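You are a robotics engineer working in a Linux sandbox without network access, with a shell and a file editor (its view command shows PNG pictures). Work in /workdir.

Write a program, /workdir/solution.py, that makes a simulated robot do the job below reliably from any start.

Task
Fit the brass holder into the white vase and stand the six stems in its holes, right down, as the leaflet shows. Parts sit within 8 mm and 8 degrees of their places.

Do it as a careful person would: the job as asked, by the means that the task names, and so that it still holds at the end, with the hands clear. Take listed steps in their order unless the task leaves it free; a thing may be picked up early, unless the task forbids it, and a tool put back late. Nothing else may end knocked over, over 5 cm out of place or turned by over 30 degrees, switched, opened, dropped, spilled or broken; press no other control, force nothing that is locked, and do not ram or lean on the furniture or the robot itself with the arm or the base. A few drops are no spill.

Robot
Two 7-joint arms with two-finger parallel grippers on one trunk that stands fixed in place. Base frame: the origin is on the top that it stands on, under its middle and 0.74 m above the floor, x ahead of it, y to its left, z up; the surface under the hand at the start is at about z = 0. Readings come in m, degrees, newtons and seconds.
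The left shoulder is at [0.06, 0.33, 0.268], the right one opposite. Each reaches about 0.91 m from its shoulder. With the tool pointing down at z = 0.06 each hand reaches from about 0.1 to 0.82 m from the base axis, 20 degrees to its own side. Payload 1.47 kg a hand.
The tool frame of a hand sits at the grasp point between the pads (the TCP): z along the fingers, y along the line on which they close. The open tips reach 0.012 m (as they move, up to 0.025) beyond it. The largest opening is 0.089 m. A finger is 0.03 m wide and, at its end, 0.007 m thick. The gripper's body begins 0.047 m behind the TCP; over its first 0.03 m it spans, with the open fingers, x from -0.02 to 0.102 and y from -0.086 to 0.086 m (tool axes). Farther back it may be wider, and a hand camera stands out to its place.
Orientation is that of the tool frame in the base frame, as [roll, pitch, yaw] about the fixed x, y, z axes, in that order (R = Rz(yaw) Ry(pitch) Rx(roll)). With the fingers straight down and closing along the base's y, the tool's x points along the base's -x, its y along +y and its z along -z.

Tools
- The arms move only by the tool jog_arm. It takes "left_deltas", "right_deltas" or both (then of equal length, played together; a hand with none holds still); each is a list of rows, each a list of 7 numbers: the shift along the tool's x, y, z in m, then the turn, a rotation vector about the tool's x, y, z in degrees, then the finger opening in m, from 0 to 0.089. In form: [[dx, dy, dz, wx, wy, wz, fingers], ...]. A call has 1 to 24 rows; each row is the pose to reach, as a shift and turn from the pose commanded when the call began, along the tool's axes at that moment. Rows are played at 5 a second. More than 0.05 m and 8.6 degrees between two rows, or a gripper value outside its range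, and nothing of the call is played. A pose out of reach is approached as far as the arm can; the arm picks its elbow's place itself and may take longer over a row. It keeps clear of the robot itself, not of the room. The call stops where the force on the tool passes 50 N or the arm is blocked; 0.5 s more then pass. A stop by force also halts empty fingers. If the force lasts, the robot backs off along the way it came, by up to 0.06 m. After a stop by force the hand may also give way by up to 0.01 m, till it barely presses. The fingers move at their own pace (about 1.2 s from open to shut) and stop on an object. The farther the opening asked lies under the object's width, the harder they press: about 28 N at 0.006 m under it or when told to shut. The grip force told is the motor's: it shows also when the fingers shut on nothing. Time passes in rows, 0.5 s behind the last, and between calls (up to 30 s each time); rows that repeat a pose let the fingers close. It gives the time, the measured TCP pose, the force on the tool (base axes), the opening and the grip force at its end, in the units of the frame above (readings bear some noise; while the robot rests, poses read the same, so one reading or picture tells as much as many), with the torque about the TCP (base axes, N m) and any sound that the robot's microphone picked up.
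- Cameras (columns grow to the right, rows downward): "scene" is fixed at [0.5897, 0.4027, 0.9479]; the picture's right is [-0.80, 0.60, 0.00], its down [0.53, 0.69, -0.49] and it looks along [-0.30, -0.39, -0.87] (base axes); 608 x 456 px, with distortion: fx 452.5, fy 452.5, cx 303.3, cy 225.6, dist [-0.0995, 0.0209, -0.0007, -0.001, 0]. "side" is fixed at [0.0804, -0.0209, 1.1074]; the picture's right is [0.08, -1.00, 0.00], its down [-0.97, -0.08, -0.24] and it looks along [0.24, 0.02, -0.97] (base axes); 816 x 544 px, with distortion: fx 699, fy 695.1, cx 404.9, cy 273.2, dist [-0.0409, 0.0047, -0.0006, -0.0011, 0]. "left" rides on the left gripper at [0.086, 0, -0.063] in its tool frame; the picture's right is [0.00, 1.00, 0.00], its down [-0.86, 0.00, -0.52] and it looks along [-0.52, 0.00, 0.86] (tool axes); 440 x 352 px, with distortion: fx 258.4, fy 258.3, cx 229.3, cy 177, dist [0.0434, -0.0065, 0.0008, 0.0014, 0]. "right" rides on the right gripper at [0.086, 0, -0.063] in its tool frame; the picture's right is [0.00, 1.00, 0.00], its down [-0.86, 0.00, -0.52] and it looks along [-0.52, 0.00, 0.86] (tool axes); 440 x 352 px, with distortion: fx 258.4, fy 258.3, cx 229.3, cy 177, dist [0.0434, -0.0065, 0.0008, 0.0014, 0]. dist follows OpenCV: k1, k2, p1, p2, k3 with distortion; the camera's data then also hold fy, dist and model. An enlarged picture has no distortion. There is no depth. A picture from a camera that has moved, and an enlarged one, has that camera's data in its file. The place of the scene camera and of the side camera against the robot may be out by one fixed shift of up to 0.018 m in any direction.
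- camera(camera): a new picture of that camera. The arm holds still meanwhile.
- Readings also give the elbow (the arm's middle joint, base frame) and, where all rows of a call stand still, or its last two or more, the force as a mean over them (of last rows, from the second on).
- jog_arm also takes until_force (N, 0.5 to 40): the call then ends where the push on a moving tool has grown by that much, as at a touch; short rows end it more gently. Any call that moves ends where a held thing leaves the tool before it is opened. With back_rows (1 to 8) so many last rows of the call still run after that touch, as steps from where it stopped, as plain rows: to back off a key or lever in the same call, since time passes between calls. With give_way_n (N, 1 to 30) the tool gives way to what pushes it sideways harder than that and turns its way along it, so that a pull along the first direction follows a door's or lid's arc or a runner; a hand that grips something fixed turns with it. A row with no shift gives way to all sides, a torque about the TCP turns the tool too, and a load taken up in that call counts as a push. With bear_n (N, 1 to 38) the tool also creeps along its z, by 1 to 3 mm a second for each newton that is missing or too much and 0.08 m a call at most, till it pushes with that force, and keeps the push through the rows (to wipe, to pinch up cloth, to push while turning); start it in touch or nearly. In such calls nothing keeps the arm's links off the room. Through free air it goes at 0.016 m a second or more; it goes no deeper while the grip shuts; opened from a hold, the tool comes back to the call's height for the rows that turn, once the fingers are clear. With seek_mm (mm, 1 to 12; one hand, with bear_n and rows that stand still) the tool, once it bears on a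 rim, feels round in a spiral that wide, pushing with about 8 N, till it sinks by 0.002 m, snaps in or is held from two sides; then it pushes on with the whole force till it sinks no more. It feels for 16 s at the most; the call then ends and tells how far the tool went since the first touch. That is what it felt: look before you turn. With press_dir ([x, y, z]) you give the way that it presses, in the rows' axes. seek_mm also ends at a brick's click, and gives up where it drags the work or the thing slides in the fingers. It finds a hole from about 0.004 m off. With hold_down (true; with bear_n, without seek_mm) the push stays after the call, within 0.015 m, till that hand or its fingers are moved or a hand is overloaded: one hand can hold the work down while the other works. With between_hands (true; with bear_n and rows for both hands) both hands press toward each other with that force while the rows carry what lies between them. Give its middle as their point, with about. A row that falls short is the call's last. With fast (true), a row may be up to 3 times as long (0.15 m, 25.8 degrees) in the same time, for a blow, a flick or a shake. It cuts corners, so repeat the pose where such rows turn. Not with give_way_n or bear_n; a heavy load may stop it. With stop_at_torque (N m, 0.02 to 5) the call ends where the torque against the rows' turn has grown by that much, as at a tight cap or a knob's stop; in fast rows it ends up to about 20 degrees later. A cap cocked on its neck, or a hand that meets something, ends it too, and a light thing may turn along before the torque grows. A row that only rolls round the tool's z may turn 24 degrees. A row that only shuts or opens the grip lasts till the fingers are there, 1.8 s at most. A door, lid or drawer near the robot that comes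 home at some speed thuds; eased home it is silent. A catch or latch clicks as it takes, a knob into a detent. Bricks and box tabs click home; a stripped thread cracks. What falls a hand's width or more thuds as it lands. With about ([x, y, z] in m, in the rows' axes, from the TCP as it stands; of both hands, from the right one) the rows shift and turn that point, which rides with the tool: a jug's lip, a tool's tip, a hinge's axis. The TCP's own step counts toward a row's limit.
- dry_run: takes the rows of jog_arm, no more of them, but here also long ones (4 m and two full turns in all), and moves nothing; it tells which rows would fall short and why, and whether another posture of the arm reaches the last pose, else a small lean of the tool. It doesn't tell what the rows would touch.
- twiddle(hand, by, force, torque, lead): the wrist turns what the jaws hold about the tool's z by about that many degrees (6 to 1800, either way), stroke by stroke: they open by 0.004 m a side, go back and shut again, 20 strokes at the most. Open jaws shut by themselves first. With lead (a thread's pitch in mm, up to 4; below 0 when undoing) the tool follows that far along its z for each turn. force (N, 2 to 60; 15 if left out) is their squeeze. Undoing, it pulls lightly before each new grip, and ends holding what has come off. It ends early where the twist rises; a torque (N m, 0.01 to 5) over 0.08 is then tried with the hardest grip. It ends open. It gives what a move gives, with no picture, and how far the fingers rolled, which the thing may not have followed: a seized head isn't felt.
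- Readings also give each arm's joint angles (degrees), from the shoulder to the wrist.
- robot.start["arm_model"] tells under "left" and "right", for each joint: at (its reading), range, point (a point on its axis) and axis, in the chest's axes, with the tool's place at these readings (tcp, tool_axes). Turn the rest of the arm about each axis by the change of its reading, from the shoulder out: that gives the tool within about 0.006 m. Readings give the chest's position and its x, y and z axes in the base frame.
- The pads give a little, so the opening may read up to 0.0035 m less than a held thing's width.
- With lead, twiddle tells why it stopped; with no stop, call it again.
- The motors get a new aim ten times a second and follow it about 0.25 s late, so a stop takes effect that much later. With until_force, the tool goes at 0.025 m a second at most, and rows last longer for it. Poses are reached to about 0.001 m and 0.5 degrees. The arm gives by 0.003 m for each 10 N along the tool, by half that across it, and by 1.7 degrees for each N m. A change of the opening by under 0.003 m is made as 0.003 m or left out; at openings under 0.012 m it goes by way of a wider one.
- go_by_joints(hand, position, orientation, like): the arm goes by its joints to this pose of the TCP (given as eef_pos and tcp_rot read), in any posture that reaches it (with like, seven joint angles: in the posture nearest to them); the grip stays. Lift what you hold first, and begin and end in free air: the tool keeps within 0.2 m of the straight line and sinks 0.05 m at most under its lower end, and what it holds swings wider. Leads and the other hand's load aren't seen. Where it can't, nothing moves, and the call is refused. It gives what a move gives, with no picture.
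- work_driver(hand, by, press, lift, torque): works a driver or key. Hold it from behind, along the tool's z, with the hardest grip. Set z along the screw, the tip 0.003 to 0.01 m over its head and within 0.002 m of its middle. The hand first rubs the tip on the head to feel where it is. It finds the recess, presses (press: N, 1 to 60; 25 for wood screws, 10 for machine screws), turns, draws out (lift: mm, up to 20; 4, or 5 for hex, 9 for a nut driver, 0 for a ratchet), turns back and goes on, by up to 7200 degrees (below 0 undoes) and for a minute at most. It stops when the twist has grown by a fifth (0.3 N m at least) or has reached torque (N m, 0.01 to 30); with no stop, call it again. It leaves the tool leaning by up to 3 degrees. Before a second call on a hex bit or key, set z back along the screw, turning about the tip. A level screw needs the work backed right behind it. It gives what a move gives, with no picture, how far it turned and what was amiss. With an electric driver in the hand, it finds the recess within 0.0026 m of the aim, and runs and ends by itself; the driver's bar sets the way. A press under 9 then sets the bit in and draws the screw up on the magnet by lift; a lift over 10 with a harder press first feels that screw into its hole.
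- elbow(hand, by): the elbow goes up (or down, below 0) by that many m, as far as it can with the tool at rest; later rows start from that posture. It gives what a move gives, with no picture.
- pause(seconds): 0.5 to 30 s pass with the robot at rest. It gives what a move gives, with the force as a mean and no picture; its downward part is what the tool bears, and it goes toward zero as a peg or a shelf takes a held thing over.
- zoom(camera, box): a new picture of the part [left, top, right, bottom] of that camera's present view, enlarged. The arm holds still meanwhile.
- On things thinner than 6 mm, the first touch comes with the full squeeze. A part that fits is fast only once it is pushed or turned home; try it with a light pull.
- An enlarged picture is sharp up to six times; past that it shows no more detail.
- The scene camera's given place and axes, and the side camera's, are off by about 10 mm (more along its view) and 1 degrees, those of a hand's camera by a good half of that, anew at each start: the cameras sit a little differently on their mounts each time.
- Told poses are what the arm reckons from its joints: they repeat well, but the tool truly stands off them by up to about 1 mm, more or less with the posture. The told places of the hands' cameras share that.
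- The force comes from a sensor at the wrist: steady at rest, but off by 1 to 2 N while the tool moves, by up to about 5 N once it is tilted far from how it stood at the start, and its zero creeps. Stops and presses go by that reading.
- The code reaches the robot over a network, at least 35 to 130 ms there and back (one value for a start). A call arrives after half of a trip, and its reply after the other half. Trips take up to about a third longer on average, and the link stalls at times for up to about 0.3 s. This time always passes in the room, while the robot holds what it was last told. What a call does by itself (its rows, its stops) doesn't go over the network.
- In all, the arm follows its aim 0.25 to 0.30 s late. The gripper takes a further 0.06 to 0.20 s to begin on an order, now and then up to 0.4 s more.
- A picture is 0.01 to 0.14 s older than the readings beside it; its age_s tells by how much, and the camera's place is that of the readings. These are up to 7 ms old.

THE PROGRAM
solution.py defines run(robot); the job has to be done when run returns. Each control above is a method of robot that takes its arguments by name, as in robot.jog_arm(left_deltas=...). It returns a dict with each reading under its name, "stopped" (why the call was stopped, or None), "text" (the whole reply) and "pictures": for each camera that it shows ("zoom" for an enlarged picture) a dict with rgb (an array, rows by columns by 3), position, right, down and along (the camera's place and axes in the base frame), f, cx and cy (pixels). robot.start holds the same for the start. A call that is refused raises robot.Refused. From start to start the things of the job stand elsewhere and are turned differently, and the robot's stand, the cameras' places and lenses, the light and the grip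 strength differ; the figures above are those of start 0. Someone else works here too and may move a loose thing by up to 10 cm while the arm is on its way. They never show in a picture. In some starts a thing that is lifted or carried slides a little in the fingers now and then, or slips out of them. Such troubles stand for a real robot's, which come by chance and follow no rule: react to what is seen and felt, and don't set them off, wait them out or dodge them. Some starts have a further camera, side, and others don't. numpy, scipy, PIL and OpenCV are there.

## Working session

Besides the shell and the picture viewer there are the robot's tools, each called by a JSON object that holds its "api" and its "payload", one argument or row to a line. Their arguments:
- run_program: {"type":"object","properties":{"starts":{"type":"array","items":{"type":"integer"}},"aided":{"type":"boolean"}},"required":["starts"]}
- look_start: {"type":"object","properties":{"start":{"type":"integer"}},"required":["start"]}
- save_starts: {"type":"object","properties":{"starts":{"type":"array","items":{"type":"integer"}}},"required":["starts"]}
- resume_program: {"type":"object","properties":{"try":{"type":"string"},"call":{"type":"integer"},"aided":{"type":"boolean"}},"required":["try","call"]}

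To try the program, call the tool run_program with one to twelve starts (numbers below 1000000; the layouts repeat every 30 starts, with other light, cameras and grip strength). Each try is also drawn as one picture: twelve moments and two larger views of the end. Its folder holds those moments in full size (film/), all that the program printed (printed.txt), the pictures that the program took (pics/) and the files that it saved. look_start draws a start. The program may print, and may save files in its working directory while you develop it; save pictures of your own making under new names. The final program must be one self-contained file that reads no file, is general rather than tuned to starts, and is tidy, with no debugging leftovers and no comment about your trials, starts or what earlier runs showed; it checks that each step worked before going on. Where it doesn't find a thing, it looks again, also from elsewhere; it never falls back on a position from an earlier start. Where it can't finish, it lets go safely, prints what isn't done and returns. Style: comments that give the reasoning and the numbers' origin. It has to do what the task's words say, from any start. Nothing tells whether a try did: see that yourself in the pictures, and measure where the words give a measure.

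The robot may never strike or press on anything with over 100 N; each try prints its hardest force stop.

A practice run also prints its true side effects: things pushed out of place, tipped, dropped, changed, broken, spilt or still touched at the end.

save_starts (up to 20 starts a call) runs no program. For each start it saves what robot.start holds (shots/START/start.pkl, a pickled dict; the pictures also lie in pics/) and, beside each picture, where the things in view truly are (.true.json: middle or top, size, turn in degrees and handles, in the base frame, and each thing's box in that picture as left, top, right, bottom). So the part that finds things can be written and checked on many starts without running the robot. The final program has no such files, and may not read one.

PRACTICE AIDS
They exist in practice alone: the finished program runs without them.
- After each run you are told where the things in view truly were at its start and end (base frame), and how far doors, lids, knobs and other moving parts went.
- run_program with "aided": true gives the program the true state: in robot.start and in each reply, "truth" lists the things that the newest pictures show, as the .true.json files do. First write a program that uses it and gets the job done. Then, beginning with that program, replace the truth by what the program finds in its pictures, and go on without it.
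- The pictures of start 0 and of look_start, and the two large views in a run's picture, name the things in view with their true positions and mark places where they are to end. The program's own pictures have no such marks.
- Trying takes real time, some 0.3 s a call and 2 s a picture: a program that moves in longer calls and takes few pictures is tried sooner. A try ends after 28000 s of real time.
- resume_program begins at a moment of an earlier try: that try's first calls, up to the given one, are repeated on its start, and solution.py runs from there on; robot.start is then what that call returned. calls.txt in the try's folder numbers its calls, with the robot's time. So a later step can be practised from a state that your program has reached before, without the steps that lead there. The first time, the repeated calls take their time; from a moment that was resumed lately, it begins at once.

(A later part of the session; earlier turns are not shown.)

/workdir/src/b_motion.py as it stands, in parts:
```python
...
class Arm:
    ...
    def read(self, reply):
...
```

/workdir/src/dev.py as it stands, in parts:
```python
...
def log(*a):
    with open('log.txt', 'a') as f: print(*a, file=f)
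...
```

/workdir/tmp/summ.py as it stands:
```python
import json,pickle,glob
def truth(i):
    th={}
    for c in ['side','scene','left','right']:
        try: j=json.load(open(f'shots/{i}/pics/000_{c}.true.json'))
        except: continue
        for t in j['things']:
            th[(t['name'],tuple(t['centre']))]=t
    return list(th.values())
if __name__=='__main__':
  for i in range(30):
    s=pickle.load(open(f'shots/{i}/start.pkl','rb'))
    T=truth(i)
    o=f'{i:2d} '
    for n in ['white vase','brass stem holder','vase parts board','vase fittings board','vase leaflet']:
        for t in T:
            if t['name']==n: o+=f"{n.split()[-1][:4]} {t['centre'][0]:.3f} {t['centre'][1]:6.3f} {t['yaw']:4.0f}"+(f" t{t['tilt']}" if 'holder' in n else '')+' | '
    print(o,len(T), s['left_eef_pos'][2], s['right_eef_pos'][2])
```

{"api": "run_program", "payload": {
  "starts": [127,128,129,130,131,132,133,134,135,136,137,138]
}}

```text
start 127: the program ran to its end; ended at 282 s after 203 calls; force stops 0; side effects: none; picture: runs/019_start127/film.png
truly, at the start (base frame, m): white vase middle [0.312, -0.105, 0.043], turned 86.0 degrees; brass stem holder middle [0.298, -0.526, 0.032], turned -115.0 degrees; yellow drumstick flower middle [0.286, 0.34, 0.036], turned -78.0 degrees; long eucalyptus sprig middle [0.331, 0.284, 0.036], turned -78.0 degrees; short eucalyptus sprig middle [0.316, 0.199, 0.036], turned -78.0 degrees; yellow drumstick flower middle [0.33, 0.135, 0.036], turned -78.0 degrees; long eucalyptus sprig middle [0.366, -0.317, 0.036], turned -106.0 degrees; short eucalyptus sprig middle [0.311, -0.39, 0.036], turned -106.0 degrees; vase parts board middle [0.339, 0.25, 0.02], turned -78.0 degrees; vase leaflet middle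 [0.651, -0.104, 0.133], turned -90.0 degrees; vase fittings board middle [0.338, -0.414, 0.02], turned -106.0 degrees
truly, at the end (base frame, m): white vase middle [0.311, -0.104, 0.043], turned 86.0 degrees; brass stem holder middle [0.311, -0.105, 0.076], turned -94.0 degrees; yellow drumstick flower middle [0.315, -0.044, 0.156], turned 80.0 degrees; long eucalyptus sprig middle [0.317, -0.078, 0.193], turned -113.0 degrees; short eucalyptus sprig middle [0.317, -0.009, 0.147], turned 87.0 degrees; yellow drumstick flower middle [0.307, -0.166, 0.156], turned 86.0 degrees; long eucalyptus sprig middle [0.309, -0.132, 0.193], turned 91.0 degrees; short eucalyptus sprig middle [0.303, -0.2, 0.147], turned 86.0 degrees; vase fittings board middle [0.338, -0.414, 0.02], turned -106.0 degrees
The holder is in the vase and the six stems stand in it.

start 128: the program ran to its end; ended at 311 s after 224 calls; force stops 0; side effects: none; picture: runs/019_start128/film.png
truly, at the start (base frame, m): white vase middle [0.429, -0.111, 0.043], turned -161.0 degrees; brass stem holder middle [0.321, -0.478, 0.032], turned 9.0 degrees; yellow drumstick flower middle [0.254, 0.269, 0.036], turned -80.0 degrees; long eucalyptus sprig middle [0.298, 0.211, 0.036], turned -80.0 degrees; short eucalyptus sprig middle [0.28, 0.126, 0.036], turned -80.0 degrees; yellow drumstick flower middle [0.292, 0.062, 0.036], turned -80.0 degrees; long eucalyptus sprig middle [0.333, -0.294, 0.036], turned -81.0 degrees; short eucalyptus sprig middle [0.314, -0.383, 0.036], turned -81.0 degrees; vase parts board middle [0.304, 0.176, 0.02], turned -80.0 degrees; vase leaflet middle [0.646, -0.148, 0.133], turned -88.0 degrees; vase fittings board middle [0.349,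 -0.393, 0.02], turned -81.0 degrees
truly, at the end (base frame, m): white vase middle [0.43, -0.11, 0.043], turned -161.0 degrees; brass stem holder middle [0.43, -0.11, 0.076], turned 18.0 degrees; yellow drumstick flower middle [0.488, -0.091, 0.156], turned 166.0 degrees; long eucalyptus sprig middle [0.457, -0.104, 0.193], turned 159.0 degrees; short eucalyptus sprig middle [0.521, -0.08, 0.147], turned -164.0 degrees; yellow drumstick flower middle [0.372, -0.13, 0.156], turned -159.0 degrees; long eucalyptus sprig middle [0.405, -0.123, 0.193], turned 13.0 degrees; short eucalyptus sprig middle [0.339, -0.141, 0.147], turned -162.0 degrees; vase fittings board middle [0.349, -0.393, 0.02], turned -81.0 degrees
Trouble: the holder is not between the fingers.
The holder is in the vase and the six stems stand in it.

start 129: the program ran to its end; ended at 269 s after 204 calls; force stops 0; side effects: none; picture: runs/019_start129/film.png
truly, at the start (base frame, m): white vase middle [0.448, -0.147, 0.043], turned 58.0 degrees; brass stem holder middle [0.353, -0.563, 0.03], turned -142.0 degrees; yellow drumstick flower middle [0.28, 0.286, 0.036], turned -91.0 degrees; long eucalyptus sprig middle [0.311, 0.22, 0.036], turned -91.0 degrees; short eucalyptus sprig middle [0.277, 0.141, 0.036], turned -91.0 degrees; yellow drumstick flower middle [0.276, 0.076, 0.036], turned -91.0 degrees; long eucalyptus sprig middle [0.317, -0.316, 0.036], turned -86.0 degrees; short eucalyptus sprig middle [0.29, -0.403, 0.036], turned -86.0 degrees; vase leaflet middle [0.637, -0.063, 0.133], turned -91.0 degrees; vase parts board middle [0.311, 0.185, 0.02], turned -91.0 degrees; vase fittings board middle [0.323, -0.416, 0.02], turned -86.0 degrees
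truly, at the end (base frame, m): white vase middle [0.449, -0.148, 0.043], turned 58.0 degrees; brass stem holder middle [0.448, -0.147, 0.076], turned 58.0 degrees; yellow drumstick flower middle [0.416, -0.2, 0.156], turned -122.0 degrees; long eucalyptus sprig middle [0.434, -0.171, 0.193], turned -124.0 degrees; short eucalyptus sprig middle [0.398, -0.229, 0.147], turned 61.0 degrees; yellow drumstick flower middle [0.481, -0.096, 0.156], turned -113.0 degrees; long eucalyptus sprig middle [0.463, -0.124, 0.193], turned -116.0 degrees; short eucalyptus sprig middle [0.501, -0.067, 0.147], turned -137.0 degrees; vase fittings board middle [0.323, -0.416, 0.02], turned -86.0 degrees
The holder is in the vase and the six stems stand in it.

start 130: the program ran to its end; ended at 252 s after 197 calls; force stops 0; side effects: none; picture: runs/019_start130/film.png
truly, at the start (base frame, m): white vase middle [0.354, -0.25, 0.043], turned 166.0 degrees; brass stem holder middle [0.401, -0.572, 0.032], turned -41.0 degrees; yellow drumstick flower middle [0.246, 0.232, 0.036], turned -71.0 degrees; long eucalyptus sprig middle [0.298, 0.181, 0.036], turned -71.0 degrees; short eucalyptus sprig middle [0.293, 0.095, 0.036], turned -71.0 degrees; yellow drumstick flower middle [0.315, 0.033, 0.036], turned -71.0 degrees; long eucalyptus sprig middle [0.365, -0.38, 0.036], turned -103.0 degrees; short eucalyptus sprig middle [0.315, -0.456, 0.036], turned -103.0 degrees; vase parts board middle [0.31, 0.148, 0.02], turned -71.0 degrees; vase fittings board middle [0.344, -0.478, 0.02], turned -103.0 degrees; vase leaflet middle [0.64, -0.253, 0.133], turned -91.0 degrees
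truly, at the end (base frame, m): white vase middle [0.353, -0.25, 0.043], turned 166.0 degrees; brass stem holder middle [0.354, -0.25, 0.076], turned -14.0 degrees; yellow drumstick flower middle [0.294, -0.236, 0.156], turned -159.0 degrees; long eucalyptus sprig middle [0.381, -0.256, 0.193], turned 167.0 degrees; short eucalyptus sprig middle [0.26, -0.228, 0.147], turned 174.0 degrees; yellow drumstick flower middle [0.413, -0.265, 0.156], turned 172.0 degrees; long eucalyptus sprig middle [0.327, -0.242, 0.193], turned 164.0 degrees; short eucalyptus sprig middle [0.447, -0.273, 0.147], turned -11.0 degrees; vase fittings board middle [0.344, -0.478, 0.02], turned -103.0 degrees
The holder is in the vase and the six stems stand in it.

start 131: the program ran to its end; ended at 401 s after 268 calls; force stops 0; side effects: none; picture: runs/019_start131/film.png
truly, at the start (base frame, m): white vase middle [0.304, -0.024, 0.043], turned -165.0 degrees; brass stem holder middle [0.359, -0.524, 0.032], turned 74.0 degrees; yellow drumstick flower middle [0.294, 0.32, 0.036], turned -81.0 degrees; long eucalyptus sprig middle [0.336, 0.261, 0.036], turned -81.0 degrees; short eucalyptus sprig middle [0.317, 0.177, 0.036], turned -81.0 degrees; yellow drumstick flower middle [0.327, 0.113, 0.036], turned -81.0 degrees; long eucalyptus sprig middle [0.328, -0.286, 0.036], turned -87.0 degrees; short eucalyptus sprig middle [0.301, -0.373, 0.036], turned -87.0 degrees; vase parts board middle [0.342, 0.227, 0.02], turned -81.0 degrees; vase leaflet middle [0.64, -0.051, 0.133], turned -92.0 degrees; vase fittings board middle [0.334, -0.386, 0.02], turned -87.0 degrees
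truly, at the end (base frame, m): white vase middle [0.306, -0.022, 0.043], turned -165.0 degrees; brass stem holder middle [0.306, -0.022, 0.076], turned 15.0 degrees; yellow drumstick flower middle [0.248, -0.038, 0.156], turned 13.0 degrees; long eucalyptus sprig middle [0.332, -0.012, 0.193], turned 146.0 degrees; short eucalyptus sprig middle [0.399, 0.003, 0.147], turned 178.0 degrees; yellow drumstick flower middle [0.365, -0.006, 0.156], turned 160.0 degrees; long eucalyptus sprig middle [0.279, -0.026, 0.193], turned 31.0 degrees; short eucalyptus sprig middle [0.214, -0.047, 0.147], turned 35.0 degrees; vase fittings board middle [0.334, -0.386, 0.02], turned -87.0 degrees
Trouble: the vase is not where it was.
The holder is in the vase and the six stems stand in it.

start 132: the program ran to its end; ended at 250 s after 187 calls; force stops 0; side effects: none; picture: runs/019_start132/film.png
truly, at the start (base frame, m): white vase middle [0.432, -0.051, 0.043], turned 154.0 degrees; brass stem holder middle [0.316, -0.478, 0.032], turned -74.0 degrees; yellow drumstick flower middle [0.297, 0.317, 0.036], turned -88.0 degrees; long eucalyptus sprig middle [0.331, 0.253, 0.036], turned -88.0 degrees; short eucalyptus sprig middle [0.302, 0.172, 0.036], turned -88.0 degrees; yellow drumstick flower middle [0.305, 0.107, 0.036], turned -88.0 degrees; long eucalyptus sprig middle [0.355, -0.272, 0.036], turned -108.0 degrees; short eucalyptus sprig middle [0.299, -0.343, 0.036], turned -108.0 degrees; vase parts board middle [0.333, 0.218, 0.02], turned -88.0 degrees; vase leaflet middle [0.645, -0.09, 0.133], turned -89.0 degrees; vase fittings board middle [0.325, -0.367, 0.02], turned -108.0 degrees
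truly, at the end (base frame, m): white vase middle [0.431, -0.052, 0.043], turned 154.0 degrees; brass stem holder middle [0.431, -0.052, 0.076], turned -27.0 degrees; yellow drumstick flower middle [0.485, -0.081, 0.156], turned 142.0 degrees; long eucalyptus sprig middle [0.405, -0.041, 0.193], turned 161.0 degrees; short eucalyptus sprig middle [0.345, -0.009, 0.147], turned 167.0 degrees; yellow drumstick flower middle [0.377, -0.022, 0.156], turned 152.0 degrees; long eucalyptus sprig middle [0.455, -0.065, 0.193], turned -14.0 degrees; short eucalyptus sprig middle [0.517, -0.094, 0.147], turned -41.0 degrees; vase fittings board middle [0.325, -0.367, 0.02], turned -108.0 degrees
The holder is in the vase and the six stems stand in it.

start 133: the program ran to its end; ended at 285 s after 216 calls; force stops 0; side effects: none; picture: runs/019_start133/film.png
truly, at the start (base frame, m): white vase middle [0.37, -0.182, 0.043], turned 33.0 degrees; brass stem holder middle [0.309, -0.544, 0.032], turned -12.0 degrees; yellow drumstick flower middle [0.291, 0.252, 0.036], turned -81.0 degrees; long eucalyptus sprig middle [0.333, 0.192, 0.036], turned -81.0 degrees; short eucalyptus sprig middle [0.313, 0.108, 0.036], turned -81.0 degrees; yellow drumstick flower middle [0.323, 0.044, 0.036], turned -81.0 degrees; long eucalyptus sprig middle [0.364, -0.343, 0.036], turned -90.0 degrees; short eucalyptus sprig middle [0.332, -0.428, 0.036], turned -90.0 degrees; vase parts board middle [0.339, 0.158, 0.02], turned -81.0 degrees; vase leaflet middle [0.642, -0.147, 0.133], turned -88.0 degrees; vase fittings board middle [0.365, -0.443, 0.02], turned -90.0 degrees
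truly, at the end (base frame, m): white vase middle [0.37, -0.182, 0.043], turned 33.0 degrees; brass stem holder middle [0.371, -0.182, 0.076], turned 34.0 degrees; yellow drumstick flower middle [0.321, -0.217, 0.156], turned -149.0 degrees; long eucalyptus sprig middle [0.348, -0.198, 0.193], turned -115.0 degrees; short eucalyptus sprig middle [0.291, -0.236, 0.147], turned -153.0 degrees; yellow drumstick flower middle [0.421, -0.148, 0.156], turned -147.0 degrees; long eucalyptus sprig middle [0.394, -0.167, 0.193], turned 21.0 degrees; short eucalyptus sprig middle [0.45, -0.128, 0.147], turned -134.0 degrees; vase fittings board middle [0.365, -0.443, 0.02], turned -90.0 degrees
Trouble: what the right hand held has slipped out.
The holder is in the vase and the six stems stand in it.

start 134: the program ran to its end; ended at 280 s after 211 calls; force stops 0; side effects: none; picture: runs/019_start134/film.png
truly, at the start (base frame, m): white vase middle [0.404, -0.081, 0.043], turned 166.0 degrees; brass stem holder middle [0.294, -0.503, 0.032], turned 175.0 degrees; yellow drumstick flower middle [0.322, 0.343, 0.036], turned -99.0 degrees; long eucalyptus sprig middle [0.344, 0.274, 0.036], turned -99.0 degrees; short eucalyptus sprig middle [0.299, 0.2, 0.036], turned -99.0 degrees; yellow drumstick flower middle [0.29, 0.136, 0.036], turned -99.0 degrees; long eucalyptus sprig middle [0.32, -0.313, 0.036], turned -97.0 degrees; short eucalyptus sprig middle [0.277, -0.393, 0.036], turned -97.0 degrees; vase parts board middle [0.339, 0.239, 0.02], turned -99.0 degrees; vase leaflet middle [0.65, -0.064, 0.133], turned -89.0 degrees; vase fittings board middle [0.308, -0.412, 0.02], turned -97.0 degrees
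truly, at the end (base frame, m): white vase middle [0.402, -0.081, 0.043], turned 166.0 degrees; brass stem holder middle [0.402, -0.082, 0.076], turned 166.0 degrees; yellow drumstick flower middle [0.343, -0.068, 0.156], turned 163.0 degrees; long eucalyptus sprig middle [0.375, -0.074, 0.193], turned 169.0 degrees; short eucalyptus sprig middle [0.309, -0.059, 0.147], turned 172.0 degrees; yellow drumstick flower middle [0.462, -0.095, 0.156], turned 133.0 degrees; long eucalyptus sprig middle [0.429, -0.086, 0.193], turned -176.0 degrees; short eucalyptus sprig middle [0.495, -0.104, 0.147], turned -14.0 degrees; vase fittings board middle [0.308, -0.412, 0.02], turned -97.0 degrees
The holder is in the vase and the six stems stand in it.

start 135: the program ran to its end; ended at 261 s after 194 calls; force stops 0; side effects: none; picture: runs/019_start135/film.png
truly, at the start (base frame, m): white vase middle [0.371, -0.099, 0.043], turned -82.0 degrees; brass stem holder middle [0.315, -0.475, 0.032], turned -29.0 degrees; yellow drumstick flower middle [0.308, 0.338, 0.036], turned -86.0 degrees; long eucalyptus sprig middle [0.345, 0.276, 0.036], turned -86.0 degrees; short eucalyptus sprig middle [0.318, 0.193, 0.036], turned -86.0 degrees; yellow drumstick flower middle [0.323, 0.129, 0.036], turned -86.0 degrees; long eucalyptus sprig middle [0.343, -0.293, 0.036], turned -103.0 degrees; short eucalyptus sprig middle [0.292, -0.369, 0.036], turned -103.0 degrees; vase parts board middle [0.348, 0.241, 0.02], turned -86.0 degrees; vase leaflet middle [0.614, -0.167, 0.133], turned -90.0 degrees; vase fittings board middle [0.321, -0.391, 0.02], turned -103.0 degrees
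truly, at the end (base frame, m): white vase middle [0.372, -0.1, 0.043], turned -82.0 degrees; brass stem holder middle [0.372, -0.101, 0.076], turned 98.0 degrees; yellow drumstick flower middle [0.365, -0.04, 0.156], turned 96.0 degrees; long eucalyptus sprig middle [0.366, -0.073, 0.193], turned -81.0 degrees; short eucalyptus sprig middle [0.359, -0.005, 0.147], turned 101.0 degrees; yellow drumstick flower middle [0.381, -0.161, 0.156], turned 110.0 degrees; long eucalyptus sprig middle [0.376, -0.128, 0.193], turned 60.0 degrees; short eucalyptus sprig middle [0.385, -0.196, 0.147], turned 112.0 degrees; vase fittings board middle [0.321, -0.391, 0.02], turned -103.0 degrees
The holder is in the vase and the six stems stand in it.

start 136: the program ran to its end; ended at 263 s after 195 calls; force stops 0; side effects: none; picture: runs/019_start136/film.png
truly, at the start (base frame, m): white vase middle [0.362, -0.097, 0.043], turned -2.0 degrees; brass stem holder middle [0.337, -0.576, 0.03], turned 46.0 degrees; yellow drumstick flower middle [0.306, 0.265, 0.036], turned -81.0 degrees; long eucalyptus sprig middle [0.348, 0.206, 0.036], turned -81.0 degrees; short eucalyptus sprig middle [0.328, 0.122, 0.036], turned -81.0 degrees; yellow drumstick flower middle [0.338, 0.058, 0.036], turned -81.0 degrees; long eucalyptus sprig middle [0.354, -0.323, 0.036], turned -84.0 degrees; short eucalyptus sprig middle [0.331, -0.411, 0.036], turned -84.0 degrees; vase parts board middle [0.354, 0.171, 0.02], turned -81.0 degrees; vase leaflet middle [0.644, -0.084, 0.133], turned -89.0 degrees; vase fittings board middle [0.365, -0.422, 0.02], turned -84.0 degrees
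truly, at the end (base frame, m): white vase middle [0.361, -0.098, 0.043], turned -1.0 degrees; brass stem holder middle [0.361, -0.097, 0.076], turned 179.0 degrees; yellow drumstick flower middle [0.422, -0.098, 0.156], turned 163.0 degrees; long eucalyptus sprig middle [0.388, -0.098, 0.193], turned 176.0 degrees; short eucalyptus sprig middle [0.457, -0.1, 0.147], turned -178.0 degrees; yellow drumstick flower middle [0.3, -0.097, 0.156], turned 168.0 degrees; long eucalyptus sprig middle [0.333, -0.093, 0.193], turned -176.0 degrees; short eucalyptus sprig middle [0.264, -0.098, 0.148], turned 165.0 degrees; vase fittings board middle [0.365, -0.422, 0.02], turned -84.0 degrees
The holder is in the vase and the six stems stand in it.

start 137: the program ran to its end; ended at 311 s after 228 calls; force stops 0; side effects: none; picture: runs/019_start137/film.png
truly, at the start (base frame, m): white vase middle [0.348, -0.081, 0.043], turned -19.0 degrees; brass stem holder middle [0.337, -0.507, 0.032], turned 28.0 degrees; yellow drumstick flower middle [0.286, 0.27, 0.036], turned -73.0 degrees; long eucalyptus sprig middle [0.336, 0.217, 0.036], turned -73.0 degrees; short eucalyptus sprig middle [0.328, 0.131, 0.036], turned -73.0 degrees; yellow drumstick flower middle [0.347, 0.069, 0.036], turned -73.0 degrees; long eucalyptus sprig middle [0.364, -0.311, 0.036], turned -91.0 degrees; short eucalyptus sprig middle [0.33, -0.395, 0.036], turned -91.0 degrees; vase parts board middle [0.346, 0.184, 0.02], turned -73.0 degrees; vase leaflet middle [0.649, -0.093, 0.133], turned -90.0 degrees; vase fittings board middle [0.363, -0.411, 0.02], turned -91.0 degrees
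truly, at the end (base frame, m): white vase middle [0.349, -0.08, 0.043], turned -19.0 degrees; brass stem holder middle [0.349, -0.08, 0.076], turned -18.0 degrees; yellow drumstick flower middle [0.407, -0.099, 0.156], turned 148.0 degrees; long eucalyptus sprig middle [0.376, -0.086, 0.193], turned 164.0 degrees; short eucalyptus sprig middle [0.441, -0.11, 0.147], turned 150.0 degrees; yellow drumstick flower middle [0.291, -0.061, 0.156], turned 165.0 degrees; long eucalyptus sprig middle [0.324, -0.067, 0.193], turned 151.0 degrees; short eucalyptus sprig middle [0.258, -0.049, 0.147], turned 159.0 degrees; vase fittings board middle [0.363, -0.411, 0.02], turned -91.0 degrees
Trouble: what the right hand held has slipped out.
The holder is in the vase and the six stems stand in it.

start 138: the program ran to its end; ended at 250 s after 193 calls; force stops 0; side effects: none; picture: runs/019_start138/film.png
truly, at the start (base frame, m): white vase middle [0.339, -0.128, 0.043], turned -115.0 degrees; brass stem holder middle [0.305, -0.54, 0.032], turned 116.0 degrees; yellow drumstick flower middle [0.246, 0.286, 0.036], turned -75.0 degrees; long eucalyptus sprig middle [0.294, 0.231, 0.036], turned -75.0 degrees; short eucalyptus sprig middle [0.282, 0.145, 0.036], turned -75.0 degrees; yellow drumstick flower middle [0.299, 0.082, 0.036], turned -75.0 degrees; long eucalyptus sprig middle [0.334, -0.313, 0.036], turned -80.0 degrees; short eucalyptus sprig middle [0.317, -0.403, 0.036], turned -80.0 degrees; vase leaflet middle [0.643, -0.11, 0.133], turned -90.0 degrees; vase fittings board middle [0.352, -0.412, 0.02], turned -80.0 degrees; vase parts board middle [0.303, 0.197, 0.02], turned -75.0 degrees
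truly, at the end (base frame, m): white vase middle [0.338, -0.127, 0.043], turned -116.0 degrees; brass stem holder middle [0.338, -0.127, 0.076], turned 65.0 degrees; yellow drumstick flower middle [0.364, -0.072, 0.156], turned -117.0 degrees; long eucalyptus sprig middle [0.328, -0.153, 0.193], turned -109.0 degrees; short eucalyptus sprig middle [0.378, -0.04, 0.147], turned -175.0 degrees; yellow drumstick flower middle [0.311, -0.182, 0.156], turned 64.0 degrees; long eucalyptus sprig middle [0.351, -0.103, 0.193], turned -108.0 degrees; short eucalyptus sprig middle [0.295, -0.213, 0.147], turned 50.0 degrees; vase fittings board middle [0.352, -0.412, 0.02], turned -80.0 degrees
The holder is in the vase and the six stems stand in it.
```

```bash
cd /workdir && python tmp/sum.py '019_*'; grep -n -B12 -A6 TROUBLE runs/019_start131/log.txt | cut -c1-220
```

```text
019_start127 surveys 2 | REFUSED
019_start128 surveys 2 | TROUBLE the holder is not between the fingers ; DEPTH 2 [-0.2 -1.1  6.5]
019_start129 surveys 1 | REFUSED ; DEPTH 0 [-0.  -0.6 -3.4]
019_start130 surveys 1 | REFUSED
019_start131 surveys 2 | REFUSED ; TROUBLE the vase is not where it was
019_start132 surveys 1 | HELD 0.94 [-0.4 -0.1 -4.4  0.4 -0.2  0. ] ; REFUSED
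019_start133 surveys 2 | TROUBLE what the right hand held has slipped out
019_start134 surveys 1 | 
019_start135 surveys 1 | 
019_start136 surveys 1 | 
019_start137 surveys 2 | TROUBLE what the right hand held has slipped out ; DEPTH 1 [-0.5 -1.1 37.1] ; DEPTH 1 [ 0.4  0.2 45.3]
019_start138 surveys 1 | HELD 0.97 [-0.2 -0.  -3.8  0.4 -0.3  0.1]
HFIT 15 min [ 0.73 -2.7  -1.5  -3.9  -2.8  -3.2  -0.4 ] max [0.98 1.9  0.9  2.4  6.   1.3  0.3 ] sd [0.06 1.77 0.74 1.76 2.27 1.37 0.17]
LAST 15 min [ 0.19 -1.2  -0.3  -0.4  -0.7  -0.7  -0.1 ] max [1.  0.5 2.6 0.6 0.4 0.2 0.9] sd [0.2  0.42 0.67 0.27 0.27 0.19 0.24]
VFIT 13 min [ 0.84 -1.3  -2.7  -1.   -0.1  -0.1  -0.2 ] max [1.  2.4 1.2 0.3 0.1 0.2 0.1] sd [0.06 1.31 1.11 0.33 0.05 0.09 0.09]
SEAT 13 min [ 0.6  0.5  1.  -0.5 -0.1 -0.1] max [ 2.1  1.7 24.3  0.1  0.3  0.1] sd [0.43 0.31 5.4  0.17 0.11 0.07]
INSPECT 25 min [ 0.91 -1.5  -1.9  -1.4  -0.3  -0.2  -0.7 ] max [ 1.   1.7  1.2 -0.1  0.3  0.3  0.4] sd [0.03 0.84 0.8  0.29 0.17 0.14 0.24]
STANDS- 73 min [0.] max [0.01] sd [0.]
STALK 73 min [0.17] max [0.27] sd [0.03]
STEM 73 min [ 0.18 -2.5  -3.2  -7.7  33.5  -1.17] max [ 0.28  2.2   3.7   3.6  38.2   0.46] sd [0.03 1.01 1.52 1.93 1.01 0.33]
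INHAND 148 min [ 0.11 -0.1  -2.8   0.   -4.6   0.    0.  ] max [0.54 0.   2.1  0.   0.6  0.2  0.  ] sd [0.12 0.01 0.34 0.   0.48 0.02 0.  ]
FOOT 148 min [-0.01  0.78] max [0.01 0.95] sd [0.   0.04]
HOLE 148 min [ 0.66 -1.6  -2.2  -1.6  -0.3  -0.2  -1.1 ] max [1.  1.5 2.  0.7 0.3 0.2 1.4] sd [0.04 0.54 0.73 0.46 0.1  0.07 0.28]
DEPTH 71 min [-1.3 -1.1 -2.2] max [1.1 1.3 1.4] sd [0.5  0.43 0.84]
STANDS+ 149 min [0.16] max [0.63] sd [0.09]
246-right travel choice 14 cost 7.99 of 1
247-right swing t 260.9 [-68. -36.  65. 123.  15.  87.  68.] dq [ 2.  2. -1.  0. -1. -0.  2.] None
248-right swing t 263.2 [-36. -31.  40. 112.   9.  81.  -7.] dq [ 1.  0. -1. -0. -0. -0.  1.] None
249-right swing t 265.6 [ -3. -25.  14. 101.   4.  75. -81.] dq [ 1. -0. -1.  0. -0. -0.  1.] None
250-right swing t 267.9 [  29.  -20.  -11.   90.   -1.   69. -156.] dq [-0. -0.  0.  0. -0. -0.  0.] None
251-right swing t 270.4 [  45.  -49.   16.   71.   22.   80. -159.] dq [ 28.   7.   5.   1. -32.  -2.  17.] None
252-right swing t 274.8 [106. -55.  36. 129. -43. 118. -97.] dq [-1. -1.  0.  0.  0. -1. -1.] None
253-right swing t 276.3 [ 94. -24.  42. 157. -23.  93. -71.] dq [-0. -0.  0.  0.  0. -0. -0.] None
254-right swing t 277.9 [ 94. -20.  30. 163. -50.  90. -29.] dq [-0.  0.  0.  0. -0. -0.  0.] None
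255-right swing t 278.9 [ 95. -15.  35. 165. -59.  83. -29.] dq [ 1.  1. -1. -0. -0.  0.  0.] None
256-SIDE 0
257-HOLE 0.66 [ 0.  -1.3 -0.7  0.   0.1 -0.3]
258:TROUBLE the vase is not where it was
259-right travel choice 0 cost 2.93 of 11
260-right swing t 281.6 [105. -21.  21. 164. -46.  91. -47.] dq [-2. -0.  3.  0.  1. -1. -0.] None
261-right swing t 283.3 [140. -62.   7. 158. -33.  97. -85.] dq [-2. -1.  2.  0.  1. -1. -1.] None
262-right swing t 285.4 [  78.  -44.   -1.  132.  -14.   84. -121.] dq [-1. -0.  0. -0.  0. -0. -0.] None
263-right swing t 288.2 [  19.  -25.  -11.  105.    4.   73. -157.] dq [ 1. -0. -1.  0. -0. -0.  0.] None
264-right swing t 291.3 [  92.  -46.  -89.  132.  -32.  103. -151.] dq [ 0. -0.  0. -0. -0.  0.  0.] None
```

```bash
cd /workdir && cat tmp/ls.py tmp/m.py; grep -h "^HOLE" runs/01[89]_*/log.txt | awk '{print $2}' | sort -n | head -20 | tr '\n' ' '; echo; grep -n -B8 -A14 "DEPTH 2 \[-0.2" runs/019_start128/log.txt | cut -c1-230; grep -n -A40 -B8 "DEPTH 1 \[-0.5" runs/019_start137/log.txt | grep -v " jog t" | cut -c1-200
```

```text
exec(open('tmp/vis.py').read())
S=load(sys.argv[1]); tags=sys.argv[2].split(',')
fs=[s.file for s in S if s.tag in tags]
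print(' '.join(fs))
import cv2,numpy as np,sys
out=sys.argv[1]; ncol=int(sys.argv[2]); W=int(sys.argv[3])
ims=[]
for f in sys.argv[4:]:
    im=cv2.imread(f); s=W/im.shape[1]; im=cv2.resize(im,None,fx=s,fy=s,interpolation=cv2.INTER_AREA if s<1 else cv2.INTER_CUBIC)
    cv2.putText(im,f.split('/')[-1][:-4],(3,14),0,0.5,(0,0,255),1)
    ims.append(im)
H=max(i.shape[0] for i in ims)
ims=[np.pad(i,((0,H-i.shape[0]),(0,max(0,W-i.shape[1])),(0,0)))[:,:W] for i in ims]
while len(ims)%ncol: ims.append(ims[0]*0)
cv2.imwrite(out,np.vstack([np.hstack(ims[i:i+ncol]) for i in range(0,len(ims),ncol)]))
0.66 0.81 0.82 0.83 0.83 0.84 0.84 0.84 0.85 0.85 0.86 0.86 0.86 0.87 0.87 0.87 0.87 0.88 0.88 0.88 
98-SIDE 90
99-HOLE 0.91 [ 0.1  1.2 -0.4  0.   0.1  0. ]
100-right jog t 118.9 [ 0.4085 -0.1255  0.2049] err [-0.6  0.5 -0.3] f [0.0, -0.5, -0.4] m [0.09, 0.0, 0.01] op 0.0044 None
101-HOLE 0.97 [-0.2 -0.1  0.3 -0.  -0.  -0. ]
102-INHAND [0.11] [-0.1 -2.8  0.  -4.6  0.2 -0. ]
103-FOOT [0.008 0.802]
104-right jog t 119.8 [ 0.4132 -0.1243  0.1911] err [0.5 0.7 0.3] f [-0.3, -0.1, -0.2] m [0.04, -0.02, 0.0] op 0.0044 None
105-right jog t 122.7 [ 0.4161 -0.1238  0.1532] err [-2.1 -0.6 13.3] f [-1.0, -0.9, 0.7] m [0.02, 0.06, 0.04] op 0.0044 stopped in row 12 (right hand): the force on the tool changed by as much as was asked; the commanded pose now 
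106:DEPTH 2 [-0.2 -1.1  6.5]
107-right jog t 123.7 [ 0.411  -0.1247  0.1977] err [-0.3  0.7  0. ] f [0.2, -0.4, -0.9] m [0.15, 0.04, 0.03] op 0.0044 None
108-right jog t 124.7 [ 0.4137 -0.1293  0.1963] err [ 0.3  0.3 -0.5] f [-0.1, 0.0, -0.6] m [0.07, 0.01, 0.02] op 0.0044 None
109-HOLE 1.0 [ 0.4 -0.6  0.2 -0.   0.  -0. ]
110-INHAND [0.2] [ 0.   2.1  0.   0.  -0.   0. ]
111-FOOT [-0.0077  0.8429]
112-right jog t 125.6 [ 0.4125 -0.13    0.1977] err [0.7 0.7 0.2] f [-0.3, -0.3, -0.2] m [0.06, -0.01, -0.01] op 0.0044 None
113-right jog t 128.9 [ 0.4167 -0.1278  0.1524] err [-0.6  1.1  5.7] f [-1.3, -0.2, 1.4] m [0.08, 0.03, -0.01] op 0.0044 stopped in row 13 (right hand): the force on the tool changed by as much as was asked; the commanded pose now
114-DEPTH 2 [-1.3  0.9 -1.3]
115-right jog t 130.2 [ 0.4176 -0.1284  0.1522] err [ 0.9 -0.6 -0.2] f [-0.6, 0.0, -0.2] m [0.03, -0.05, -0.04] op 0.018 None
116-right jog t 131.4 [ 0.4283 -0.1754  0.1881] err [ 0.3 -0.8 -0. ] f [-0.2, -0.5, -0.3] m [0.11, 0.0, -0.01] op 0.018 None
117-STANDS 2 0.18
118-PLAN long [(np.float64(8.1), 'left', 3, 40)]
119-right swing t 133.9 [-45. -25.   0. 120.   0.  85.  37.] dq [ 1.  0. -1. -0. -0.  0.  0.] None
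120-left jog t 136.5 [0.3071 0.5758 0.3553] err [ 0.9  0.1 -0.8] f [0.2, 0.4, 0.0] m [-0.05, 0.06, 0.01] op 0.0176 None
162-SIDE -90
163-HOLE 0.91 [ 0.  -0.1 -1.   0.   0.1 -0.3]
165-HOLE 0.96 [ 0.  -0.2 -0.6 -0.  -0.   0.3]
166-INHAND [0.33] [0. 0. 0. 0. 0. 0.]
167-FOOT [-0.0002  0.8837]
170:DEPTH 1 [-0.5 -1.1 37.1]
173-HOLE 0.98 [-0.1 -0.7 -0.6 -0.  -0.   0.3]
174-INHAND [0.31] [-0.   0.3  0.   0.6  0.  -0. ]
175-FOOT [0.     0.8567]
178-DEPTH 1 [ 0.4  0.2 45.3]
181-HOLE 0.96 [-0.1 -0.  -0.4 -0.  -0.  -0. ]
182-INHAND [0.32] [ 0.  -0.3 -0.   0.   0.   0. ]
183-FOOT [0.    0.872]
186-DEPTH 1 [0.6 0.1 1.4]
189-STANDS 1 0.31
190-PLAN flower [(np.float64(7.5), 'left', 4, 40)]
191-left travel choice 2 cost 2.8 of 61
192-left swing t 204.2 [ 27. -20.  -2. 145.  60.  54. -28.] dq [-3.  0.  2. -0.  1.  1. -1.] None
193-left swing t 206.2 [ 27. -19. -17. 134.  32.  64. -89.] dq [-1.  0.  1. -0.  0. -0. -0.] None
194-left swing t 208.2 [  12.    8.   -0.  128.    7.   86. -150.] dq [-0.  0.  0. -0.  0. -0.  0.] None
196-STALK [0.23]
197-STEM flower [0.25] [-1.  -0.6 -2.6  0.2 -0.1 -0. ] z 0.035 pitch -0.09 [0.1865 0.2402 0.035 ] [ 0.9566  0.2914 -0.0016]
203-INHAND [0.16] [0. 0. 0. 0. 0. 0.]
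204-FOOT [0.0008 0.785 ]
205-left travel choice 0 cost 3.97 of 11
206-left swing t 218.6 [ 30. -19.  -5. 105.   7.  91. -85.] dq [-0. -0.  0. -0.  0. -0. -0.] None
207-left swing t 221.0 [ 25.  -0.   0. 105.  30.  83.  -1.] dq [-1.  0.  1. -0. -0.  0. -0.] None
208-left swing t 223.6 [ 21.  19.   5. 105.  53.  75.  83.] dq [ 1.  0. -1. -0.  0.  0. -0.] None
209-SIDE 90
210-HOLE 0.89 [ 0.1 -0.8 -0.7  0.  -0.1 -0.3]
```

```bash
cd /workdir && export OMP_NUM_THREADS=1 OPENBLAS_NUM_THREADS=1; cat tmp/vis.py | head -60; python tmp/m.py tmp/a.png 3 440 $(python tmp/ls.py 019_start131 hole_look,hole_pre | tr ' ' '\n' | tail -6); grep -E "^(SIDE|HOLE|PLAN|TROUBLE|SURVEY)" runs/019_start131/log.txt | cut -c1-150 | tail -22
```

```text
import sys,pickle,glob,os,time; sys.path.insert(0,'tmp')
exec(open('src/a_head.py').read()); exec(open('src/c_vision.py').read()); np.set_printoptions(suppress=True,precision=2,linewidth=200)
from rec import *
def draw(view,T,edges,name=None,scale=2,im=None,col=(0,0,255)):
    if im is None: im=cv2.resize(view.rgb[...,::-1].astype(np.uint8),None,fx=scale,fy=scale,interpolation=cv2.INTER_CUBIC)
    for u,v in view.project(apply(T,edges[:,:3])): cv2.circle(im,(int(((u+.5)*scale-.5)*16),int(((v+.5)*scale-.5)*16)),12,col,-1,cv2.LINE_AA,4)
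    if name: cv2.imwrite(name,im)
    return im
def six(T): return np.r_[T[:3,3]*1000,Rotation.from_matrix(T[:3,:3]).as_rotvec(degrees=True)]
def matches(view,T,E,reach=0.0012):
    """indices of samples, and measured points (world) on their edges"""
    idx=np.flatnonzero(view.shows(apply(T,E[:,:3]))); off=np.linspace(-reach*2,reach*2,161)
    h,J=contrasts(view,T,E[idx],off); h=h[:,40:121]; off=off[40:121]; k=h.argmax(1); r=np.arange(len(k)); ok=(k>0)&(k<80)&(h.max(1)>12); k=k.clip(1,79)
    d=off[k]+(off[1]-off[0])*(h[r,k+1]-h[r,k-1])/np.maximum(2*(2*h[r,k]-h[r,k+1]-h[r,k-1]),1e-6)
    return idx[ok],apply(T,E[idx,:3]+J[:,:3]*d[:,None])[ok],d[ok]
def sheet(ims,name,ncol):
    h=max(i.shape[0] for i in ims); w=max(i.shape[1] for i in ims); ims=[np.pad(i,((0,h-i.shape[0]),(0,w-i.shape[1]),(0,0))) for i in ims]
    while len(ims)%ncol: ims.append(ims[0]*0)
    cv2.imwrite(name,np.vstack([np.hstack(ims[i:i+ncol]) for i in range(0,len(ims),ncol)]))
def mounts(S):
    M={}
    for side in ('left','right'):
        v=[View(s.pic,MOUNT) for s in S if s.side==side and s.tag=='start']
        T,q=fit(v,finger_outline,np.eye(4),[0.006]*3+[0.008]*3,0.02)
        v=[View(s.pic,MOUNT) for s in S if s.side==side and s.tag=='finger_open' and 'zoom' in s.file][:2]
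        T2,q2=fit(v,finger_outline,T,[0.002]*3+[0.01]*3,0.004,0.0001)
        M[side]=inverse(T2)@MOUNT
        if VERB: print(side,six(inverse(MOUNT)@inverse(T)@MOUNT),round(q,2),six(inverse(MOUNT)@M[side]),round(q2,2))
    return M
VERB=True
def true_holder(t):
    return frame(np.array(t['centre'])+(0,0,0.023),UP,heading(t['yaw']))
def true_vase(t):
    return frame([*t['centre'][:2],0.085],UP,heading(t['yaw']))
exec(open('src/d_search.py').read().replace('def matches','def matches')); import functools
RUNS=sorted(os.path.basename(r) for r in glob.glob('runs/01[01]_*'))
def cached(run):
    f=f'tmp/cache_{run}.pkl'; S=load(run)
    if not os.path.exists(f): pickle.dump(mounts(S),open(f,'wb'))
    M=pickle.load(open(f,'rb'))
    for s in S:
        if s.side in M: s.mount=M[s.side]
    return S
def V(s): return View(s.pic,s.tool@s.mount,[apply(s.tool,b) for b in finger_bodies(s.opening)])
def first(S,n):
    for s in S:
        if s.thing(n): return s.thing(n)
def off(T,U):
    U=min([U,U@spun(UP,180)],key=lambda U:angle_between(T,U)); return six(inverse(U)@T)
VERB=False
DEBUG=False
def kind_of(n): return 'long' if 'long' in n else 'short' if 'short' in n else 'flower' if 'flower' in n else None
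def lying(t):
    k = kind_of(t['name']); d = heading(t['yaw'] + 90)
    return frame(np.array(t['centre']) - d * STEMS[k][0] / 2, d, UP)
def all_stems(S):
    o={}
    for s in S:
        if s.tag in('survey','start'):
            for t in s.truth:
HOLE 0.95 [ 0.6 -0.3  0.2  0.1 -0.1  0.1]
PLAN flower [(np.float64(10.1), 'left', 1, 40), (np.float64(7.3), 'left', 4, 40)]
SIDE 60
HOLE 0.95 [-0.7 -0.7 -0.   0.1 -0.1 -0. ]
HOLE 0.97 [ 0.   0.   0.3  0.1 -0.1 -0.1]
PLAN flower [(np.float64(10.1), 'left', 1, 40)]
SIDE 90
HOLE 0.92 [ 0.4  1.   0.5 -0.3 -0.1  0.5]
HOLE 0.95 [ 0.1  0.8  0.5 -0.1 -0.1 -0. ]
PLAN short [(np.float64(8.5), 'left', 5, 40), (np.float64(14.2), 'right', 0, 45)]
SIDE 90
HOLE 0.91 [-0.3 -0.4  0.4 -0.1  0.  -0.6]
HOLE 0.96 [ 0.1 -0.4  0.5 -0.   0.   0.1]
PLAN short [(np.float64(13.4), 'right', 0, 45)]
SIDE 0
HOLE 0.66 [ 0.  -1.3 -0.7  0.   0.1 -0.3]
TROUBLE the vase is not where it was
SURVEY [304.1 -22.9  98.7   1.    0.   15.3] None [('short', array([ 196.3, -378.9,   36. ]))]
PLAN short [(np.float64(103.8), 'right', 0, 40)]
SIDE 105
HOLE 0.92 [ 0.2  0.5 -0.4  0.  -0.  -0.2]
HOLE 0.93 [-0.1 -0.3 -0.2  0.  -0.1 -0.1]
```

View /workdir/tmp/a.png

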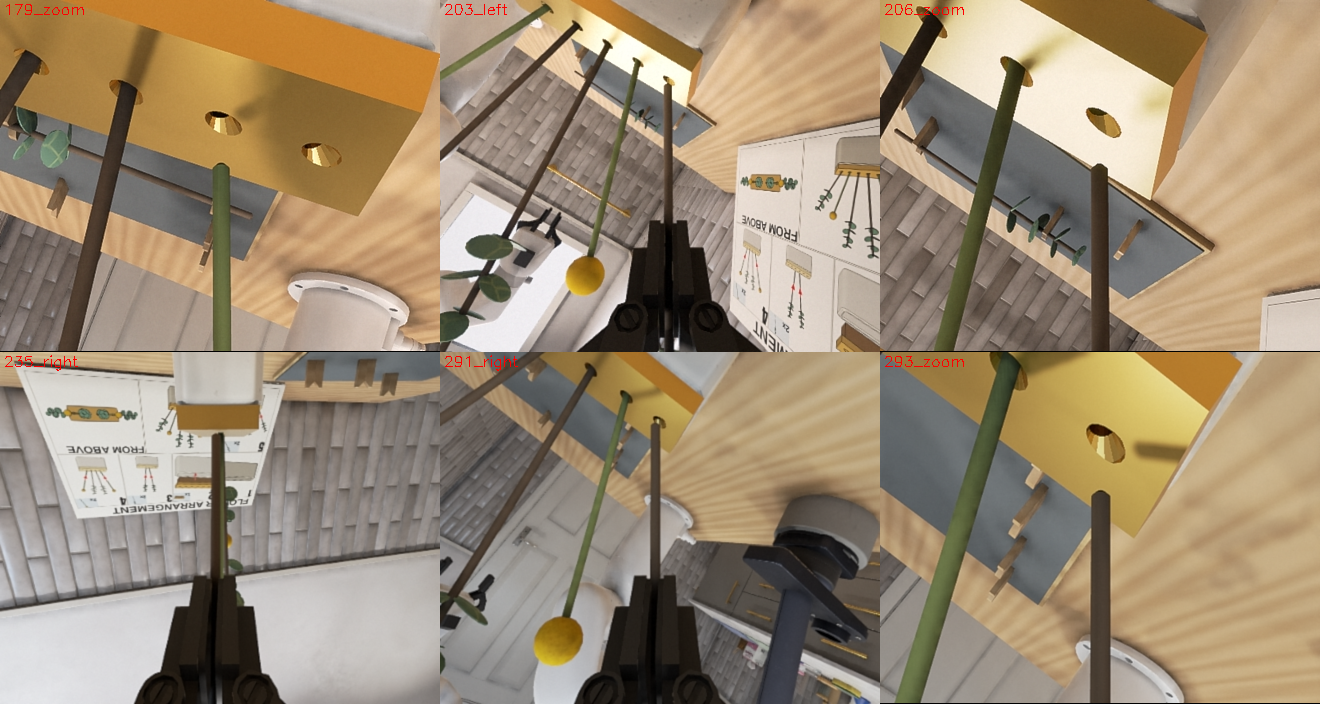

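```bash
cd /workdir && python - <<'E'
import glob,re,collections,numpy as np
D=collections.defaultdict(list); worst={}
for r in sorted(glob.glob('runs/01[4-9]_*')):
    try: L=open(r+'/log.txt').read().splitlines()
    except: continue
    st=int(r.split('start')[1])
    for i,l in enumerate(L):
        if l.startswith('SIDE'):
            h=[float(x.split()[1]) for x in L[i+1:i+5] if x.startswith('HOLE')]
            D[abs(int(l.split()[1]))].append(min(h) if h else -1)
        if l.startswith('PLAN'):
            c=[float(x) for x in re.findall(r'float64\(([\d.]+)\)',l)]
            if c: worst.setdefault(st%30,[]).append(max(c))
for k,v in sorted(D.items()): print(k,len(v),np.sort(v)[:6])
print({k:max(v) for k,v in sorted(worst.items())})
E
ls tmp/*.py
```

```text
0 1 [0.66]
15 1 [0.93]
30 3 [0.83 0.84 0.89]
45 10 [0.86 0.88 0.9  0.91 0.91 0.92]
60 15 [0.88 0.89 0.9  0.9  0.91 0.91]
75 28 [0.62 0.87 0.88 0.9  0.9  0.9 ]
90 190 [0.34 0.36 0.37 0.38 0.39 0.41]
105 28 [0.83 0.83 0.84 0.84 0.86 0.88]
{0: 9.2, 1: 9.7, 2: 10.1, 3: 9.5, 4: 10.0, 5: 10.1, 6: 9.5, 7: 9.8, 8: 8.9, 9: 9.2, 10: 8.8, 11: 103.8, 12: 10.9, 13: 9.0, 14: 10.1, 15: 9.7, 16: 9.8, 17: 10.8, 18: 8.8, 19: 9.2, 20: 9.5, 21: 9.3, 22: 10.4, 23: 9.3, 24: 9.5, 25: 10.0, 26: 9.5, 27: 9.9, 28: 9.4, 29: 9.2}
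tmp/aided_old.py
tmp/exp.py
tmp/ext.py
tmp/fing.py
tmp/kin.py
tmp/leaf.py
tmp/ls.py
tmp/m.py
tmp/mock.py
tmp/mont.py
tmp/overlay.py
tmp/rec.py
tmp/sum.py
tmp/summ.py
tmp/t1.py
tmp/t10.py
tmp/t11.py
tmp/t12.py
tmp/t13.py
tmp/t2.py
tmp/t20.py
tmp/t21.py
tmp/t22.py
tmp/t23.py
tmp/t24.py
tmp/t25.py
tmp/t26.py
tmp/t27.py
tmp/t3.py
tmp/t4.py
tmp/t5.py
tmp/t6.py
tmp/t7.py
tmp/t8.py
tmp/t9.py
tmp/tri.py
tmp/vis.py
```

```bash
cd /workdir && cat tmp/mock.py; grep -l mock tmp/t*.py; ls -lt tmp/*.py | head -8; cat tmp/rec.py
```

```text
import pickle,sys,time
src=''.join(open(f'src/{n}.py').read() for n in ['a_head','b_motion','dev','aided']); exec(src)
sys.path.insert(0,'tmp')
from summ import truth as TR
class Mock:
    class Refused(Exception): pass
    def __init__(s,i):
        s.start=pickle.load(open(f'shots/{i}/start.pkl','rb')); s.start['truth']=s.T=TR(i)
        s.c={k:Chain(s.start,k) for k in ['left','right']}; s.q={k:s.c[k].at.copy() for k in s.c}; s.n=0; s.tag=None
    def rep(s):
        r={'t':0,'stopped':None,'text':'','truth':s.T}
        for k in s.c:
            T=s.c[k].forward(s.q[k])[0][0]
            r.update({k+'_eef_pos':T[:3,3],k+'_tcp_rot':Rotation.from_matrix(T[:3,:3]).as_euler('xyz',degrees=True),k+'_joint angles':np.degrees(s.q[k]),k+'_contact_force':[0,0,0],k+'_moment':[0,0,0],k+'_opening':0.05})
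        return r
    def camera(s,**k): return {'truth':s.T}
    zoom=camera
    def go_by_joints(s,hand,position,orientation,like): s.q[hand]=np.radians(like); s.n+=1; return s.rep()
    def jog_arm(s,left_deltas=None,right_deltas=None,**kw):
        k='left' if left_deltas else 'right'; T=s.c[k].forward(s.q[k])[0][0]
        rows=left_deltas or right_deltas
        if 'until_force' in kw: rows=rows[:-2]
        for r in rows:
            g=T@pose(r[:3],Rotation.from_rotvec(r[3:6],degrees=True).as_matrix())
            for _ in range(4): s.q[k]=s.q[k]+s.c[k].toward(s.q[k],g)[0][0]
        if rows[-1][6]==0 and g[2,3]<0.06:
            s.T.remove(min([t for t in s.T if kind_of(t['name'])],key=lambda t:np.linalg.norm((np.array(t['centre'])-g[:3,3])[:2]*[0.3,1])))
        return s.rep()
_tr=Arm.travel
def tr(self,ways,extra=0,**k):
    try: return _tr(self,ways,extra,**k)
    except Trouble:
        print('here',np.degrees(self.joints).round(),why(self,self.joints))
        for j,w in enumerate(ways):
            o=[]
            for P in w:
                q,ok=self.chain.solve(READY+self.rng.normal(0,1,(200,7)),P); q=q[ok]
                if len(q): g=self.gap(q,**k); b=q[g.argmax()]; o.append((np.degrees(b).round().astype(int).tolist(),why(self,b,**k)[0]))
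                else: o.append(None)
            print(j,min([x for x in o if x],key=lambda x:x[1][0]) if all(o) else o)
        raise
Arm.travel=tr
for i in map(int,sys.argv[1:]):
    out=[]; costs=[]
    def log(*a):
        if len(a)>1 and isinstance(a[1],str) and a[1]=='travel choice': out.append(f'{a[0][0]}{a[4]:.0f}')
        if a[0]=='SIDE': out.append(f'[{a[1]}]')
        if a[0]=='costs': costs.append(str(a[1:]).replace('np.float64','').replace("'",''))
    t=time.time(); m=Mock(i)
    try: job(m); e='ok'
    except Trouble as x: e=str(x); print('\n'.join(costs))
    print(i,e,m.n,round(time.time()-t),' '.join(out[5:]),flush=True)
-rw-r--r-- 1 agent agent   802 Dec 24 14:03 tmp/t27.py
-rw-r--r-- 1 agent agent  2582 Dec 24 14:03 tmp/t26.py
-rw-r--r-- 1 agent agent  1579 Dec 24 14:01 tmp/t25.py
-rw-r--r-- 1 agent agent   939 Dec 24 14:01 tmp/t24.py
-rw-r--r-- 1 agent agent  1521 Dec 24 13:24 tmp/sum.py
-rw-r--r-- 1 agent agent   211 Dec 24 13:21 tmp/t23.py
-rw-r--r-- 1 agent agent   484 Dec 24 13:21 tmp/t22.py
-rw-r--r-- 1 agent agent   414 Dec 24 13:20 tmp/t21.py
import pickle,glob,cv2,numpy as np,os
def load(run):
    """list of shots: dict(tag, side, pic, tool, opening, truth, file)"""
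    from scipy.spatial.transform import Rotation
    calls=pickle.load(open(f'runs/{run}/record.pkl','rb'))
    files=sorted(f for f in glob.glob(f'runs/{run}/pics/*.png') if not os.path.basename(f).startswith('000_'))
    out=[]; state={}; k=0
    for c in calls:
        r=c['reply']
        for s in ('left','right'):
            if s+'_eef_pos' in r:
                T=np.eye(4); T[:3,3]=r[s+'_eef_pos']; T[:3,:3]=Rotation.from_euler('xyz',r[s+'_tcp_rot'],degrees=True).as_matrix()
                state[s]=(T,r[s+'_opening'])
        for name,p in r['pictures'].items():
            if c['name']=='start': f=f'runs/{run}/pics/000_{name}.png'; side=name
            else: f=files[k]; k+=1; side=c['kw']['camera']
            out.append(Shot(tag=c['tag'] or c['name'],side=side,meta=p,file=f,n=c['n'],truth=r.get('truth'),tool=state.get(side,(None,))[0],opening=state.get(side,(0,0))[1],run=run))
    return out
class Shot:
    def __init__(s,**k): s.__dict__.update(k)
    @property
    def pic(s): return dict(s.meta,rgb=cv2.imread(s.file)[...,::-1].copy())
    def thing(s,n): 
        t=[t for t in s.truth or [] if n in t['name']]; return t[0] if t else None
```

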